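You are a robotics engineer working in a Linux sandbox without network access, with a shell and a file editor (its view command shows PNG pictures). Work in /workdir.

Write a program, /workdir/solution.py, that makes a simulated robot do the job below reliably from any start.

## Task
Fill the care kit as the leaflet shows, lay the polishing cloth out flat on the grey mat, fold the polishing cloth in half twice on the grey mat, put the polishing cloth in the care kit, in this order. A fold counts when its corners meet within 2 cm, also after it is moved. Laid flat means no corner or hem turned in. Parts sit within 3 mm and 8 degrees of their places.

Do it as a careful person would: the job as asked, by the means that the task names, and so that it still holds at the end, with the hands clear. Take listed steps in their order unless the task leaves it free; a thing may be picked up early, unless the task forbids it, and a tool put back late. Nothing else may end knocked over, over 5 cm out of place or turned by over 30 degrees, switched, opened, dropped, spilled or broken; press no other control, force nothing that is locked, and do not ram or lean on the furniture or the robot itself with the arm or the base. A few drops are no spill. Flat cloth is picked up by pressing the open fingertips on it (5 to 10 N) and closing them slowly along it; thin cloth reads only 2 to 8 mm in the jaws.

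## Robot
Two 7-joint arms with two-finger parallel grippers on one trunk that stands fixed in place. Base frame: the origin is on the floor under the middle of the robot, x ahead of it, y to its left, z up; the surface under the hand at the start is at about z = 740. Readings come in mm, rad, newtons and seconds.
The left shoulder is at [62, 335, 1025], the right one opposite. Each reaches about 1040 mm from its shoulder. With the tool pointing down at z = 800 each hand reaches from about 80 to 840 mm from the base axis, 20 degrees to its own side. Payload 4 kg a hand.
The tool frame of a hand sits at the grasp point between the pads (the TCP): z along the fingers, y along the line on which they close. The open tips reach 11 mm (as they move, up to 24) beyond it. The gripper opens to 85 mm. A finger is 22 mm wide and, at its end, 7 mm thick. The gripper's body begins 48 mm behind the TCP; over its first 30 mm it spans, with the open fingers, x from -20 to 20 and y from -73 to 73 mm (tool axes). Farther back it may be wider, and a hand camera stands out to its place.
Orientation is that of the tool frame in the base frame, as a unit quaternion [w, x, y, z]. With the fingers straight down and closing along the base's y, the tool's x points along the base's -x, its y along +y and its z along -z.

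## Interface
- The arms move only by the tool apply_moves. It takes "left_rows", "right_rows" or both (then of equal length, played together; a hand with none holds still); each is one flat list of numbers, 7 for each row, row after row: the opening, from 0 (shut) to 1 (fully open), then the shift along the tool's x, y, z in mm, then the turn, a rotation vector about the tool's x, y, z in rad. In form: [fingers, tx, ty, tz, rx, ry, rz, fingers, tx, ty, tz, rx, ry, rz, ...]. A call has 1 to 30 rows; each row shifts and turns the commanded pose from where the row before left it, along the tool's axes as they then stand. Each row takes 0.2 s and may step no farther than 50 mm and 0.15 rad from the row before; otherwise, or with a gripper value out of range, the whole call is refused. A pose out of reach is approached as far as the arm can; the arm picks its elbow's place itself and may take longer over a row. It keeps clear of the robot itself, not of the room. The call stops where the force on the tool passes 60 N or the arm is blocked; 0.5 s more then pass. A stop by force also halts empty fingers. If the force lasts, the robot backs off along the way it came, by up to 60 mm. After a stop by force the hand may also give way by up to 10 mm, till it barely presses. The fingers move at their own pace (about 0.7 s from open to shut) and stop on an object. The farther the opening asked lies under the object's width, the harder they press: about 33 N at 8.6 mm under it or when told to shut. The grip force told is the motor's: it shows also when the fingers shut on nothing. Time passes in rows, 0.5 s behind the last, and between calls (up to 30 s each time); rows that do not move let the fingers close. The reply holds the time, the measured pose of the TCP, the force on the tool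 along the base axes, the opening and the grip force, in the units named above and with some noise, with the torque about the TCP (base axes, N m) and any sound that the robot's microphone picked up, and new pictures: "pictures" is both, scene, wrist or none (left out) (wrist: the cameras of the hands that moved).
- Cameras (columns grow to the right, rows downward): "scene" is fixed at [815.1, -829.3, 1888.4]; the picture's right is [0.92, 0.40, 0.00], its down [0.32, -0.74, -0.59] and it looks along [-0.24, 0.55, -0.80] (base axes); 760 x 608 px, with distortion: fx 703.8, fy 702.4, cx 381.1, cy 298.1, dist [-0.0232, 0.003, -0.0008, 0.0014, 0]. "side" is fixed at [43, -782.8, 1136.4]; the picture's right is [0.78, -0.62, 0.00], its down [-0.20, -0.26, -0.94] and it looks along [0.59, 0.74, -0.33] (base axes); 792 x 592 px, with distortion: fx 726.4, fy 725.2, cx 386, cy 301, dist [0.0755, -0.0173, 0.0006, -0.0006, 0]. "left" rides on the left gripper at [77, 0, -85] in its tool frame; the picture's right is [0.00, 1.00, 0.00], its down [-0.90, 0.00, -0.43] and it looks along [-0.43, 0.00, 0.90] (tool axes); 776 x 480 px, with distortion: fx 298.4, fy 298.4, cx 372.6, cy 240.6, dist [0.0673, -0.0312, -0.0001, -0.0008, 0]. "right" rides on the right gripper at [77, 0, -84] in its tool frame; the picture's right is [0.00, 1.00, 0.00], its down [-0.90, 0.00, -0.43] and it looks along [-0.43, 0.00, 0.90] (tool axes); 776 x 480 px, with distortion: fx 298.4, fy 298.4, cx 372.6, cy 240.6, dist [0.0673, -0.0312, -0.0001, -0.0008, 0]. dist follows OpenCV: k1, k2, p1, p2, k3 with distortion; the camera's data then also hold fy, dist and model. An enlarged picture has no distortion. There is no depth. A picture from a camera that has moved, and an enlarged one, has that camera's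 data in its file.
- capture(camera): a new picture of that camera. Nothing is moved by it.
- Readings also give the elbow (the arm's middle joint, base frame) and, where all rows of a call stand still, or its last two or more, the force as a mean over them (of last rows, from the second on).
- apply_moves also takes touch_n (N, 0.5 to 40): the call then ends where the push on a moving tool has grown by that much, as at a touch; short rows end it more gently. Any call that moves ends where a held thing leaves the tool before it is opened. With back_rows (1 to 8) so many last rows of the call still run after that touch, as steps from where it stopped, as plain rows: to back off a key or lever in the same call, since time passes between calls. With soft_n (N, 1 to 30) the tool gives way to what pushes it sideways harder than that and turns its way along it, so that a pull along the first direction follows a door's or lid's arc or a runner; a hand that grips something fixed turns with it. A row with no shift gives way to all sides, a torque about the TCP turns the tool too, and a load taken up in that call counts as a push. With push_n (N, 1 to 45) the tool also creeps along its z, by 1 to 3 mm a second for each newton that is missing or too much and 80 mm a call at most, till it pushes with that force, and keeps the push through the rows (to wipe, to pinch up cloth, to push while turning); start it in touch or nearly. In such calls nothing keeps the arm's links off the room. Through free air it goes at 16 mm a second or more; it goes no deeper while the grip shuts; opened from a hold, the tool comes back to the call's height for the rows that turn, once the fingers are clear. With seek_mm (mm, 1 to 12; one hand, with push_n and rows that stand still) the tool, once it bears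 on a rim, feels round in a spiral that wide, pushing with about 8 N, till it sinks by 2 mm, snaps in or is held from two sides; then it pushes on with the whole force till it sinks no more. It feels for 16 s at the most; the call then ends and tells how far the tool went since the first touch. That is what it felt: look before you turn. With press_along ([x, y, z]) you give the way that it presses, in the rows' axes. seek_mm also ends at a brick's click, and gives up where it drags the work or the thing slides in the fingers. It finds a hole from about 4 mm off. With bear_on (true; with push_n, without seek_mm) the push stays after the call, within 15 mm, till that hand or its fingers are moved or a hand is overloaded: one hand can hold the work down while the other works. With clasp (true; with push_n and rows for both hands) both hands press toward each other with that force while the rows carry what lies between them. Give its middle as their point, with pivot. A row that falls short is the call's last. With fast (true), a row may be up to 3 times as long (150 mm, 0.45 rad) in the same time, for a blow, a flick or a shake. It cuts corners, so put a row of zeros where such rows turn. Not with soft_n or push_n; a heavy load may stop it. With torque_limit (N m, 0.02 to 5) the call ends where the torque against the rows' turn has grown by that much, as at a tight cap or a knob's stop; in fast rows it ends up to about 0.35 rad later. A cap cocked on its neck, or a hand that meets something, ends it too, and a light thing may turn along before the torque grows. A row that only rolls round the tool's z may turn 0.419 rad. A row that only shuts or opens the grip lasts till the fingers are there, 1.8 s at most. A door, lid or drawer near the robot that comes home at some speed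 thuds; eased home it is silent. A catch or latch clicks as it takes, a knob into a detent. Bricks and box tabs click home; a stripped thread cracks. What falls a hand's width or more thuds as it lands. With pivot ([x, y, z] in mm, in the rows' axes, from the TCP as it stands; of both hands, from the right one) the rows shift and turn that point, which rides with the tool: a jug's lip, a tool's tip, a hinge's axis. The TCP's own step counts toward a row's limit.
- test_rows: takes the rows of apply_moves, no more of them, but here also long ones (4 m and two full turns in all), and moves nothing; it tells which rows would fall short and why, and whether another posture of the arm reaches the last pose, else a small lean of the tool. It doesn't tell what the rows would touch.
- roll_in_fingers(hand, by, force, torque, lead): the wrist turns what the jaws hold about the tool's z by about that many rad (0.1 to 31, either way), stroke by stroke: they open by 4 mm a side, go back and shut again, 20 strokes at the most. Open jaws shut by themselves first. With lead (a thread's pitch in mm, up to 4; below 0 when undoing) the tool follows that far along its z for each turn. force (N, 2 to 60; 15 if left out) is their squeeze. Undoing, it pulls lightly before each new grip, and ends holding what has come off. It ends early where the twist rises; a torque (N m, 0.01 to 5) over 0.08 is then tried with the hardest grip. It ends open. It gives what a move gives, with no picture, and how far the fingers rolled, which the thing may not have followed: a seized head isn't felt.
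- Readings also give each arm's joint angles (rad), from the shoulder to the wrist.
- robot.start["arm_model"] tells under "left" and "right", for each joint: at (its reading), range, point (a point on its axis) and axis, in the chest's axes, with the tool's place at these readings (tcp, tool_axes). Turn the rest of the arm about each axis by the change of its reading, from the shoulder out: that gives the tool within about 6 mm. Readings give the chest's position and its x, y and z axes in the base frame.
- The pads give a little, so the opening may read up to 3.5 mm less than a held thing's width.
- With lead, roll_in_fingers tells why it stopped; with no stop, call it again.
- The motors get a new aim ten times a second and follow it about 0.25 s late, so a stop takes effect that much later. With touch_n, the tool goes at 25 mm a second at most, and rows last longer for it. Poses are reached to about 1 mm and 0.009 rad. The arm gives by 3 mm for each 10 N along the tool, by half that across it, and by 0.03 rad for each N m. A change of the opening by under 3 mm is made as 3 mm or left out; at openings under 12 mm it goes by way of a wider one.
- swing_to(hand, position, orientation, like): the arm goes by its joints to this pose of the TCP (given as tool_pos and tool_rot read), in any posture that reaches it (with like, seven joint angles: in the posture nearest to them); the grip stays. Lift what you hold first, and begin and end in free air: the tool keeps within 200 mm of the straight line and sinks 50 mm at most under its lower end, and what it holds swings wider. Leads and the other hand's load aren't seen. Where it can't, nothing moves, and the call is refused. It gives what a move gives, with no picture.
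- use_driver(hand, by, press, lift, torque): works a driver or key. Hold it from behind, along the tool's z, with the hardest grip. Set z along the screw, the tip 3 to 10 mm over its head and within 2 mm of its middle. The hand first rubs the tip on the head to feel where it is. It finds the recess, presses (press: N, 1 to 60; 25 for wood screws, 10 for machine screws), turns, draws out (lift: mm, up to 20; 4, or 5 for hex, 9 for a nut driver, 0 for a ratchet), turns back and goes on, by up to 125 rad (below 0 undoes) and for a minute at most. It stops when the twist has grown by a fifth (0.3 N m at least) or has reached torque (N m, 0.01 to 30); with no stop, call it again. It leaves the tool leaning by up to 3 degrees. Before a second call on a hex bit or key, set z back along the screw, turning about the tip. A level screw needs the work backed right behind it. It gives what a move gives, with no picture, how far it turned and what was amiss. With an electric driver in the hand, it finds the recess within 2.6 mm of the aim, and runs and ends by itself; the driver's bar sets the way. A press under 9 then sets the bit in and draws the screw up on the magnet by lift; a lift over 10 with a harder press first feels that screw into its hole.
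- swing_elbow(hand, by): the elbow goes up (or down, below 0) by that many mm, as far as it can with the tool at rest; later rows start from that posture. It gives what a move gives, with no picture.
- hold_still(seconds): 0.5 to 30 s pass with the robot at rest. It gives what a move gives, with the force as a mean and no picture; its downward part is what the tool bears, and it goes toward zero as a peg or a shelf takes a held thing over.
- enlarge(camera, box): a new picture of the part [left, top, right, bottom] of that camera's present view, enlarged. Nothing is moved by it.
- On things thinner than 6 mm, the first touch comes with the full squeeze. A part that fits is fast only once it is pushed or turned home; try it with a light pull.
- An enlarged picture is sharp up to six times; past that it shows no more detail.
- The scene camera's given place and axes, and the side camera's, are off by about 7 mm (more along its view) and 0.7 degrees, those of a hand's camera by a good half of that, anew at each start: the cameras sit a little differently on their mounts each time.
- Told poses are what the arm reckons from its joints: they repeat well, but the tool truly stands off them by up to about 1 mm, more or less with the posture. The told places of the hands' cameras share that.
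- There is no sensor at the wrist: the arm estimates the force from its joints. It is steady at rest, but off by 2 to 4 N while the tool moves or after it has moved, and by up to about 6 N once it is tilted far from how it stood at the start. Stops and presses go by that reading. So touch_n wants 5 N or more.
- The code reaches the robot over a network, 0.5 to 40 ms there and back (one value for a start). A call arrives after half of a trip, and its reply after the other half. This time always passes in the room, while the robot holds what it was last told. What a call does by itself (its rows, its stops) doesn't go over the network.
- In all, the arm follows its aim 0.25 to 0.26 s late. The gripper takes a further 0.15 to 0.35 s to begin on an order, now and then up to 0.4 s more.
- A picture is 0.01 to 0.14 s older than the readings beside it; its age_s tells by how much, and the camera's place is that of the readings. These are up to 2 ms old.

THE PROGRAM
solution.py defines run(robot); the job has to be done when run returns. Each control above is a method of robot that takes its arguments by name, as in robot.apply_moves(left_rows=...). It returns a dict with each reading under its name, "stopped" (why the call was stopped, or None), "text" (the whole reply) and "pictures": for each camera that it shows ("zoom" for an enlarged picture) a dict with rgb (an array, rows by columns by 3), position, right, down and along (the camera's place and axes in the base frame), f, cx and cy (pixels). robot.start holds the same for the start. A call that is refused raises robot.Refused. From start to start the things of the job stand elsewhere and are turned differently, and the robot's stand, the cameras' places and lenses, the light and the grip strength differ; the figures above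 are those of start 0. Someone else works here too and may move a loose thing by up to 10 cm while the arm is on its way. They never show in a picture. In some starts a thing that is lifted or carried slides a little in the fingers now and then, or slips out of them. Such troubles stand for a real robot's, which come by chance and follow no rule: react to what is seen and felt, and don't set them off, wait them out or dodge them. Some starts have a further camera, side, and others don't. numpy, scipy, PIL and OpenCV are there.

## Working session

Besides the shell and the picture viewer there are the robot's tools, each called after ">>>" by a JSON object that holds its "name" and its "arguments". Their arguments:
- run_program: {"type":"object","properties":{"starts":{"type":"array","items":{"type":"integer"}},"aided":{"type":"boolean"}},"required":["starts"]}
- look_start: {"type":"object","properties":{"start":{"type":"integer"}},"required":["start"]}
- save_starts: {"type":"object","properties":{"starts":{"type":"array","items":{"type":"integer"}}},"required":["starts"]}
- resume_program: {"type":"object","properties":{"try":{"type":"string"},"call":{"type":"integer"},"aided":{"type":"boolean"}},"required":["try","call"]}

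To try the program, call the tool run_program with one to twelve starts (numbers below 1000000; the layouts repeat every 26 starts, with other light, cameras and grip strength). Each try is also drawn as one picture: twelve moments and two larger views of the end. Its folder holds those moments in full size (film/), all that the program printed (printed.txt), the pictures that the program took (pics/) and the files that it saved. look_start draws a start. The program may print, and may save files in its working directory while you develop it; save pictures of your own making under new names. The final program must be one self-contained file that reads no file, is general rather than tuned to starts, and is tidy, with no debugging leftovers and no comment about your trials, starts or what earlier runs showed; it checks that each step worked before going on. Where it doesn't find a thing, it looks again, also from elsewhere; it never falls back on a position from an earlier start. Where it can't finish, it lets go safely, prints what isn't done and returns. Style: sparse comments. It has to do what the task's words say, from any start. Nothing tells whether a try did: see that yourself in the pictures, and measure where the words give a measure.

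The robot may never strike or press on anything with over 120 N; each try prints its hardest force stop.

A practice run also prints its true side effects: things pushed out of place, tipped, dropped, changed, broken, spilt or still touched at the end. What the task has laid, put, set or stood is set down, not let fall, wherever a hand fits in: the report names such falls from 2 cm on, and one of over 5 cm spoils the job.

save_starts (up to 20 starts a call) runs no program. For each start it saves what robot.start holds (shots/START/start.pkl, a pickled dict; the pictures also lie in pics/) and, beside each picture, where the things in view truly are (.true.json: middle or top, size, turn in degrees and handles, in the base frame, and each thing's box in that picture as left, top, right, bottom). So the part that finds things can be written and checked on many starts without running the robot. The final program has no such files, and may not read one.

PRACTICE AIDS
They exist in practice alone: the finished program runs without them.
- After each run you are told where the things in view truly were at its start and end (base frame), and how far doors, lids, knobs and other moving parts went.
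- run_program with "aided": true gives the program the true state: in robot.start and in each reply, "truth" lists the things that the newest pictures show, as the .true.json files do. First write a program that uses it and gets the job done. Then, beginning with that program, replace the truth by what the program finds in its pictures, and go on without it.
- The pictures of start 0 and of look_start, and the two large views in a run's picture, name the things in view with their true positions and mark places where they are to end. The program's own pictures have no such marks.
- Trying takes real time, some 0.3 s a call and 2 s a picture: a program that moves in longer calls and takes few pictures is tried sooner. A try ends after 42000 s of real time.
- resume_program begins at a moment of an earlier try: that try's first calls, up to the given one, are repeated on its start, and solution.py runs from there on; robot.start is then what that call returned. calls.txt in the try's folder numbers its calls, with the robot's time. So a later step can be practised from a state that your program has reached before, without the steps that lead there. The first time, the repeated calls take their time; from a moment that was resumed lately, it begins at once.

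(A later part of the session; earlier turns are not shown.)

```bash
cd /workdir; cat dev/tv.py; for s in 368 378 375 367 365; do echo == $s; cut -c1-200 runs/050_start$s/log.txt | grep -v "pinch\|load" ; done
```

```text
# top views:  python dev/tv.py cols scale half run:call,call ...   (call '*' = all looks)
import sys; exec(open('/workdir/dev/pv.py').read())
ims=[];lab=[]; half=int(sys.argv[3])
for arg in sys.argv[4:]:
    run,calls=arg.split(':'); run=glob.glob(f'/workdir/runs/{run[:3]}_start{run[4:]}*')[0]; V=list(views_of(run))
    calls=[int(c) for c in re.findall(r'\[(\d+)\] see',open(run+'/log.txt').read())] if calls=='*' else [int(c) for c in calls.split(',')]
    for c in calls:
        c=max(x[0] for x in V if x[0]<=c); vs=[v for n,h,v,T,r in V if n==c]; T=[T for n,h,v,T,r in V if n==c][0]; m=T['grey mat_top']['top'] if half>200 else T['polishing cloth']['centre']
        ch=Chart(vec(m[0],m[1],742 if half>200 else m[2]),(half,half),half/230)
        v=vs[-1]; im=np.uint8(np.clip(v.sample(v.rgb,ch.points),0,255))[::-1,::-1,::-1].copy()
        if len(vs)>1:
            cl=v.sample(v.clear,ch.points)[::-1,::-1]<.5; im[cl]=np.uint8(np.clip(vs[0].sample(vs[0].rgb,ch.points),0,255))[::-1,::-1,::-1][cl]
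        for i,p in enumerate(T['polishing cloth']['own_corners']):
            q=v.hit(v.rays(v.project(vec(*p))),ch.origin[2]); u=(ch.origin+2*half-q)[:2]/ch.cell
            cv2.circle(im,(int(u[1]),int(u[0])),3,((0,0,255),(0,160,0),(255,0,0),(255,0,255))[i],1)
        ims.append(im); lab.append(f"{run.split('start')[1]}/{c}")
cv2.imwrite('/workdir/view/z.png',mont(ims,int(sys.argv[1]),float(sys.argv[2]),lab))
== 368
cal [615, 40, 0] [615.0, 40.0, 740.0] {'left': array([-2.7,  2.1,  0.1,  1.4, -2.1, -1.9]), 'right': array([ -1.9,   3.7, -14.1,  -0.3,   2.7,  -1.5])}
{'press': 4, 'tail': 12.5, 'inset': 11, 'drag': 26, 'pre': 26, 'thick': 2.4, 'sweep': 5, 'pin': 42, 'drop': 'one'}
  [6] see A=0.418 L=[347, 57, 301, 139] tips=[65, 119, 84, 88, 98] T [[488, 96], [424, 30], [683, -49], [736, 184]] open=0.45 top=771 max=348
[6] t=31.4 flatten
[6] t=31.4 stroke
  [8] see A=0.486 L=[345, 54, 290, 168] tips=[117, 86, 89, 98, 74] T [[488, 94], [433, 38], [687, -72], [739, 203]] open=0.52 top=768 max=348
[8] t=38.7 spread
    hung l=2.2/5 r=7.0/12 [[364, 165, 809], [389, -90, 795], [408, -54, 1050], [396, 133, 1037]]
   MISHAP Slipped('forced')
[12] t=50.1 put_down
[13] t=51.0 trail
  [19] see A=0.376 L=[25, 298, 100, 325] tips=[109, 121, 107, 100] T [[596, 81], [500, 7], [606, 87], [560, 300]] open=0.39 top=771 max=299
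   reached 1 False
[19] t=70.4 flatten
[19] t=70.4 shake_out
[22] t=83.5 trail
  [27] see A=0.369 L=[148, 307, 110, 191] tips=[84, 95] T [[601, 66], [545, -70], [567, -49], [505, 182]] open=0.38 top=767 max=255
[30] t=115.4 trail
  [35] see A=0.457 L=[37, 348, 195, 252] tips=[103, 94, 95, 85, 126] T [[650, 151], [474, 0], [637, 96], [548, 368]] open=0.47 top=782 max=375
[35] t=132.6 spread
    hung l=2.2/22 r=3.0/2 [[781, 75, 815], [742, -129, 976], [786, 9, 837], [740, 206, 975]]
    half 21.043951317479667 3.5 l=2.2/23 r=3.7/4 [[762, 70, 851], [742, -155, 975], [765, 33, 841], [740, 229, 974]]
  [52] see A=0.467 L=[50, 377, 15, 380] tips=[94, 98, 99, 89] T [[639, 73], [481, -150], [643, 28], [471, 257]] open=0.49 top=758 max=407
[52] t=168.4 spread
    hung l=1.9/7 r=2.2/6 [[405, -55, 1063], [388, -87, 802], [404, -55, 1052], [396, 150, 1051]]
    half 9.0 4.8 l=2.2/7 r=3.3/8 [[405, -68, 1062], [372, -90, 801], [403, -73, 1053], [395, 156, 1044]]
  [64] see A=0.462 L=[35, 389, 249, 258] tips=[78, 108, 119, 87] T [[754, -72], [472, -97], [743, -98], [745, 188]] open=0.5 top=762 max=395
   reached 1 False
TROUBLE Enough()
[64] t=193.3 trouble | l p=[509.7, 154.9, 999.5] F=[-0.3, -1.1, -0.2] w=85.1 gf=0.0 | r p=[509.1, -75.8, 1000.0] F=[-0.5, 0.0, -1.6] w=85.1 gf=0.0
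== 378
cal [566, 91, 0] [565.0, 90.0, 740.0] {'left': array([ 1. ,  1.6, -9.3,  0. ,  2.5,  2.6]), 'right': array([-3.2,  3.1, -2.5, -0.5,  1.2,  2. ])}
{'press': 4, 'tail': 18, 'inset': 11, 'drag': 70, 'pre': 26, 'thick': 2.4, 'sweep': 4, 'pin': 34, 'drop': 'one'}
  [6] see A=0.414 L=[336, 59, 289, 151] tips=[89, 116, 81, 85, 91] T [[471, 107], [433, 33], [697, 27], [673, 272]] open=0.44 top=770 max=339
[6] t=27.7 flatten
[6] t=27.7 stroke
  [8] see A=0.477 L=[340, 59, 280, 171] tips=[85, 116, 91, 92, 90] T [[471, 106], [437, 37], [708, 7], [667, 291]] open=0.51 top=769 max=343
[8] t=34.7 spread
    hung l=2.2/26 r=2.5/6 [[274, 218, 805], [270, -51, 805], [302, 0, 1038], [300, 197, 1043]]
   MISHAP Slipped('forced')
[12] t=47.9 put_down
[13] t=48.9 trail
  [19] see A=0.407 L=[16, 314, 130, 397] tips=[91, 92, 85, 107] T [[492, 214], [475, 23], [550, 204], [495, 424]] open=0.42 top=774 max=401
   reached 1 False
[19] t=67.9 flatten
[19] t=67.9 shake_out
[22] t=82.2 trail
  [27] see A=0.291 L=[147, 203, 62, 291] tips=[105, 105, 90, 102, 111] T [[456, 137], [546, 215], [568, 92], [496, -7]] open=0.31 top=771 max=228
[30] t=112.1 trail
  [35] see A=0.360 L=[7, 354, 24, 356] tips=[100, 91] T [[482, 285], [488, 419], [452, 179], [521, 48]] open=0.38 top=773 max=372
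[35] t=130.1 spread
    hung l=2.5/26 r=2.2/26 [[642, 124, 826], [692, 253, 969], [698, 77, 801], [694, -67, 961]]
    half 7.211407694647022 3.9 l=2.5/26 r=2.2/26 [[641, 115, 847], [692, 269, 969], [682, 75, 815], [695, -82, 961]]
  [48] see A=0.482 L=[28, 396, 57, 352] tips=[91, 109, 91] T [[535, 117], [427, 300], [592, 115], [417, -103]] open=0.5 top=766 max=403
[48] t=161.2 spread
    hung l=1.4/26 r=2.5/5 [[318, 246, 878], [355, 172, 1059], [319, 14, 1050], [307, -22, 805]]
    half 20.988332613139477 0.9 l=1.4/26 r=2.5/5 [[291, 263, 871], [346, 200, 1046], [320, -19, 1048], [274, -17, 801]]
  [66] see A=0.903 L=[280, 291, 286, 280] tips=[90, 104, 94, 94] T [[474, 262], [750, 205], [705, -76], [420, -26]] open=0.93 top=756 max=409
[66] t=201.2 tug
[66] t=201.2 stroke
  [68] see A=0.940 L=[291, 288, 292, 293] tips=[91, 100, 95, 93] T [[478, 260], [768, 208], [710, -84], [421, -24]] open=0.97 top=749 max=417
[68] t=208.6 tug
[68] t=208.6 stroke
  [70] see A=0.942 L=[295, 294, 293, 290] tips=[90, 104, 94, 82] T [[473, 266], [765, 207], [709, -83], [418, -26]] open=0.98 top=748 max=421
[70] t=214.5 tug
[70] t=214.5 stroke
  [72] see A=0.949 L=[293, 293, 294, 294] tips=[91, 100, 97, 84] T [[475, 264], [767, 209], [712, -84], [420, -26]] open=0.98 top=748 max=421
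   reached 1 True
TROUBLE Enough()
[72] t=221.9 trouble | l p=[508.2, 207.3, 999.6] F=[-0.9, 0.1, -1.7] w=85.3 gf=0.1 | r p=[507.9, -24.3, 999.7] F=[0.3, 0.5, 1.8] w=85.3 gf=0.0
== 375
cal [666, 40, 0] [665.0, 40.0, 740.0] {'left': array([-0.6,  2.3,  4.2,  1.5,  1.6, -1.6]), 'right': array([ 1.8,  2.5, -7.9,  0.8, -0.6, -0.2])}
{'press': 4, 'tail': 18, 'inset': 11, 'drag': 70, 'pre': 26, 'thick': 2.4, 'sweep': 4, 'pin': 34, 'drop': 'both'}
  [6] see A=0.426 L=[137, 341, 57, 302] tips=[80, 122, 85, 88, 98] T [[589, 17], [571, -70], [826, -7], [750, 224]] open=0.44 top=772 max=344
[6] t=31.4 flatten
[6] t=31.4 stroke
  [8] see A=0.487 L=[164, 343, 57, 290] tips=[75, 118, 83, 93, 97] T [[590, 14], [574, -62], [841, -23], [741, 242]] open=0.51 top=769 max=347
[8] t=39.3 spread
    hung l=2.1/13 r=2.3/6 [[388, 170, 810], [425, -95, 817], [399, -53, 1038], [408, 133, 1042]]
   MISHAP Slipped('forced')
[13] t=54.4 put_down
  [16] see A=0.282 L=[99, 249, 94, 218] tips=[106, 114, 97, 90, 101, 106] T [[535, 161], [598, -71], [621, -85], [610, 123]] open=0.3 top=788 max=261
   reached 1 False
[16] t=57.6 flatten
[16] t=57.6 shake_out
[19] t=67.2 trail
  [24] see A=0.403 L=[103, 280, 93, 315] tips=[112, 93, 117, 94] T [[631, 153], [594, -125], [633, -164], [657, 83]] open=0.41 top=771 max=317
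[27] t=97.6 trail
  [32] see A=0.477 L=[269, 169, 183, 284] tips=[124, 115, 98, 81, 82] T [[589, 366], [706, 100], [578, -25], [485, 105]] open=0.5 top=775 max=391
[32] t=114.0 spread
    hung l=1.6/36 r=2.1/36 [[789, 205, 984], [819, -14, 867], [781, -146, 979], [751, 31, 798]]
    half 14.0 3.7 l=1.6/36 r=2.1/36 [[790, 223, 984], [802, 3, 868], [783, -165, 976], [777, 36, 813]]
  [46] see A=0.397 L=[32, 394, 12, 410] tips=[118, 83, 85] T [[538, 246], [644, 2], [537, -173], [673, 35]] open=0.42 top=760 max=419
[46] t=141.7 spread
    hung l=2.3/5 r=2.3/6 [[409, 143, 1049], [377, 126, 857], [387, -115, 816], [398, -50, 1036]]
    half 14.0 3.0 l=2.3/5 r=2.9/8 [[408, 154, 1043], [370, 145, 890], [389, -65, 813], [396, -74, 1037]]
  [60] see A=0.691 L=[200, 238, 281, 286] tips=[97, 112, 108, 78, 97] T [[795, 162], [596, 147], [518, -75], [792, -122]] open=0.72 top=773 max=365
   reached 1 False
[60] t=175.2 flatten
[60] t=175.2 stroke
  [62] see A=0.735 L=[199, 257, 288, 289] tips=[95, 105, 109, 80, 93] T [[809, 152], [607, 155], [529, -87], [812, -134]] open=0.76 top=765 max=368
[62] t=182.8 spread
    hung l=2.9/36 r=2.1/7 [[373, 141, 1005], [349, 170, 908], [381, -7, 810], [395, -58, 1038]]
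    half 4.0 3.6 l=2.9/36 r=2.1/8 [[374, 149, 1005], [357, 177, 907], [372, -5, 815], [395, -69, 1039]]
  [72] see A=0.676 L=[199, 226, 275, 273] tips=[98, 102, 93] T [[739, 145], [596, 178], [528, -34], [794, -90]] open=0.7 top=772 max=333
   reached 1 False
TROUBLE Enough()
[72] t=207.4 trouble | l p=[544.8, 155.0, 999.8] F=[-0.3, -0.8, -1.8] w=85.3 gf=0.0 | r p=[544.7, -76.3, 999.3] F=[-1.4, -2.6, -1.6] w=84.8 gf=0.2
== 367
cal [715, -10, 0] [715.0, -10.0, 740.0] {'left': array([ 0.3,  0.7,  4.6, -0. ,  0. ,  3.1]), 'right': array([ 0.6,  0.7, -6.4,  3.6,  2.1,  2. ])}
{'press': 4, 'tail': 12.5, 'inset': 11, 'drag': 26, 'pre': 26, 'thick': 2.4, 'sweep': 5, 'pin': 42, 'drop': 'first'}
  [6] see A=0.421 L=[344, 58, 298, 143] tips=[85, 121, 82, 89, 94] T [[582, 40], [531, -36], [797, -73], [809, 169]] open=0.44 top=771 max=345
[6] t=32.1 flatten
[6] t=32.1 shake_out
[9] t=45.0 trail
  [14] see A=0.378 L=[97, 323, 70, 251] tips=[98, 114, 112, 100, 111] T [[604, 58], [603, -148], [710, -37], [662, 141]] open=0.4 top=778 max=295
[17] t=72.0 trail
  [22] see A=0.423 L=[55, 343, 67, 315] tips=[127, 87, 114] T [[588, 60], [748, -53], [612, 74], [655, 291]] open=0.44 top=768 max=356
[22] t=89.1 spread
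    hung l=2.8/24 r=2.0/24 [[823, 3, 844], [843, -169, 976], [809, -1, 811], [844, 150, 974]]
    half -1.1819037244011668 3.2 l=2.8/24 r=2.0/24 [[821, 4, 860], [843, -180, 976], [803, 0, 830], [844, 161, 974]]
  [33] see A=0.342 L=[56, 313, 51, 337] tips=[91, 98, 126, 111, 112] T [[669, -4], [598, -196], [716, -11], [592, 169]] open=0.37 top=768 max=365
[33] t=118.4 spread
    hung l=3.2/4 r=8.0/13 [[491, 108, 896], [443, -107, 805], [501, -95, 1043], [494, 84, 1056]]
    half 5.363563239677845 4.0 l=4.5/6 r=8.5/13 [[478, 108, 903], [425, -39, 815], [502, -120, 1044], [494, 107, 1048]]
  [50] see A=0.523 L=[216, 137, 291, 256] tips=[98, 99, 86, 99] T [[668, 87], [573, -43], [847, -152], [827, 125]] open=0.54 top=772 max=305
   reached 1 False
[50] t=154.7 flatten
[50] t=154.7 stroke
  [52] see A=0.565 L=[230, 145, 291, 283] tips=[96, 93, 76, 108, 127] T [[673, 85], [588, -60], [867, -157], [839, 127]] open=0.58 top=775 max=313
[52] t=162.6 spread
    hung l=3.5/3 r=2.5/6 [[384, 124, 912], [473, -71, 814], [499, -107, 1047], [483, 115, 1043]]
    half 11.5 3.1 l=4.5/5 r=2.8/6 [[408, 144, 904], [442, -67, 817], [499, -122, 1047], [482, 123, 1032]]
  [65] see A=0.664 L=[202, 217, 285, 277] tips=[99, 100, 103, 102] T [[631, 65], [575, -77], [855, -150], [799, 132]] open=0.68 top=761 max=310
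   reached 1 False
TROUBLE Enough()
[65] t=190.6 trouble | l p=[594.8, 104.0, 1001.7] F=[0.1, 0.1, 0.6] w=85.2 gf=0.1 | r p=[593.6, -124.5, 1001.1] F=[0.9, -1.4, 1.0] w=85.2 gf=0.0
== 365
cal [716, -10, 0] [715.0, -10.0, 740.0] {'left': array([-1. ,  0.4, -1.1,  2.3,  3.2, -0.2]), 'right': array([-1.4,  4.2, -3.1, -1.5, -0.2, -1.1])}
{'press': 4, 'tail': 18, 'inset': 11, 'drag': 70, 'pre': 26, 'thick': 2.4, 'sweep': 4, 'pin': 34}
  [6] see A=0.419 L=[345, 57, 301, 142] tips=[119, 82, 87, 97, 86] T [[600, 24], [531, -37], [783, -134], [853, 94]] open=0.44 top=772 max=348
[6] t=26.8 flatten
[6] t=26.8 stroke
  [8] see A=0.483 L=[345, 58, 289, 169] tips=[117, 88, 85, 97, 84] T [[600, 21], [542, -30], [786, -157], [857, 116]] open=0.51 top=768 max=347
[8] t=34.5 spread
    <9> left hand out of reach, approached as far as the arm can: row 7 (row 7: the arm would meet the other arm; short by 6.0 mm and 0.0 rad)
    <11> stops so far: 1 stopped in row 9 (left hand): the arm was blocked (arm near the other arm); the commanded pose is now the measured one
   MISHAP Blocked('stopped in row 9 (left hand): the arm was blocked (arm near the other arm); the commanded pose is now the measured one')
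[11] t=41.1 put_down
    <12> stops so far: 1
[12] t=42.6 trail
    <13> stops so far: 1
    <14> stops so far: 1
    <15> stops so far: 1
    <16> stops so far: 1
    <17> stops so far: 1
    <18> stops so far: 1
  [18] see A=0.333 L=[24, 268, 110, 323] tips=[94, 100, 112, 96] T [[713, 34], [638, -42], [717, 46], [656, 251]] open=0.35 top=775 max=294
   reached 1 False
[18] t=62.3 flatten
[18] t=62.3 shake_out
    <19> stops so far: 1
    <20> stops so far: 1
    <21> stops so far: 1
[21] t=75.0 trail
    <22> stops so far: 1
    <23> stops so far: 1
    <24> stops so far: 1
    <25> stops so far: 1
    <26> stops so far: 1
  [26] see A=0.365 L=[54, 285, 107, 292] tips=[96, 114, 94, 82] T [[674, -49], [642, -222], [660, -143], [668, 91]] open=0.38 top=778 max=314
    <27> stops so far: 1
    <28> stops so far: 1
    <29> stops so far: 1
[29] t=104.4 trail
    <30> stops so far: 1
    <31> stops so far: 1
    <32> stops so far: 1
    <33> stops so far: 1
    <34> stops so far: 1
  [34] see A=0.384 L=[91, 297, 73, 284] tips=[88, 124] T [[688, 209], [659, -18], [707, 105], [642, 330]] open=0.4 top=779 max=348
[34] t=121.0 spread
    <35> stops so far: 1
    <36> stops so far: 1
    <37> stops so far: 1
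    hung l=2.3/31 r=2.1/31 [[859, 47, 834], [844, -169, 967], [865, -52, 889], [840, 139, 968]]
    <38> stops so far: 1
    <39> stops so far: 1
    <40> stops so far: 1
    <41> stops so far: 1
    <42> stops so far: 1
    half -8.985183655888846 3.4 l=2.3/31 r=2.1/31 [[875, 43, 848], [846, -180, 967], [869, -49, 917], [840, 151, 967]]
    <43> stops so far: 1
    <44> stops so far: 1
    <45> stops so far: 1
  [45] see A=0.499 L=[227, 331, 78, 284] tips=[96, 94, 97, 96] T [[743, 40], [595, -205], [702, -64], [585, 191]] open=0.52 top=764 max=396
[45] t=147.2 spread
    <46> stops so far: 1
    <47> stops so far: 1
    <48> stops so far: 1
    hung l=2.3/4 r=2.1/31 [[466, -103, 1057], [417, -134, 813], [415, -13, 853], [457, 83, 1059]]
    <49> stops so far: 1
    <50> stops so far: 1
    <51> stops so far: 1
    <52> stops so far: 1
    <53> stops so far: 1
    <54> stops so far: 1
    <55> stops so far: 1
    <56> stops so far: 1
    <57> stops so far: 1
    <58> stops so far: 1
    <59> stops so far: 1
    <60> stops so far: 1
    <61> stops so far: 1
    half 13.464712459289075 4.0 l=2.7/6 r=2.1/31 [[466, -135, 1057], [408, -123, 809], [424, 17, 893], [458, 91, 1047]]
    <62> stops so far: 1
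    <63> stops so far: 1
    <64> stops so far: 1
  [64] see A=0.601 L=[296, 118, 295, 270] tips=[98, 84, 92, 121] T [[857, -177], [567, -131], [653, 17], [859, 85]] open=0.63 top=766 max=363
   reached 1 False
[64] t=188.8 flatten
[64] t=188.8 stroke
    <65> stops so far: 1
    <66> stops so far: 1
  [66] see A=0.558 L=[285, 113, 291, 272] tips=[99, 88, 92, 123] T [[896, -141], [600, -140], [674, 14], [843, 125]] open=0.59 top=766 max=360
[66] t=196.3 spread
    <67> stops so far: 1
    <68> stops so far: 1
    <69> stops so far: 1
    hung l=2.3/13 r=2.3/10 [[461, -115, 1057], [422, -73, 824], [423, 60, 917], [459, 92, 1033]]
    <70> stops so far: 1
    <71> stops so far: 1
    <72> stops so far: 1
    <73> stops so far: 1
    <74> stops so far: 1
    <75> stops so far: 1
    half 9.0 4.7 l=2.7/13 r=2.3/11 [[463, -128, 1056], [402, -73, 825], [425, 59, 924], [450, 94, 1026]]
    <76> stops so far: 1
    <77> stops so far: 1
    <78> stops so far: 1
  [78] see A=0.612 L=[259, 162, 285, 286] tips=[108, 83, 109, 107, 125] T [[855, -145], [575, -79], [657, 70], [855, 139]] open=0.64 top=767 max=355
   reached 1 False
TROUBLE Enough()
[78] t=221.9 trouble | l p=[594.1, 105.3, 1000.9] F=[1.0, 1.0, -1.2] w=85.3 gf=0.0 | r p=[595.9, -125.7, 1001.2] F=[-0.1, 0.5, -0.6] w=85.3 gf=0.1
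```

```bash
cd /workdir; python dev/tv.py 4 1.0 280 050_368:19,27,35,52 050_378:19,27,35,48 050_375:24,32,46,60 050_365:18,34,45,64
```

```text
(no output)
```

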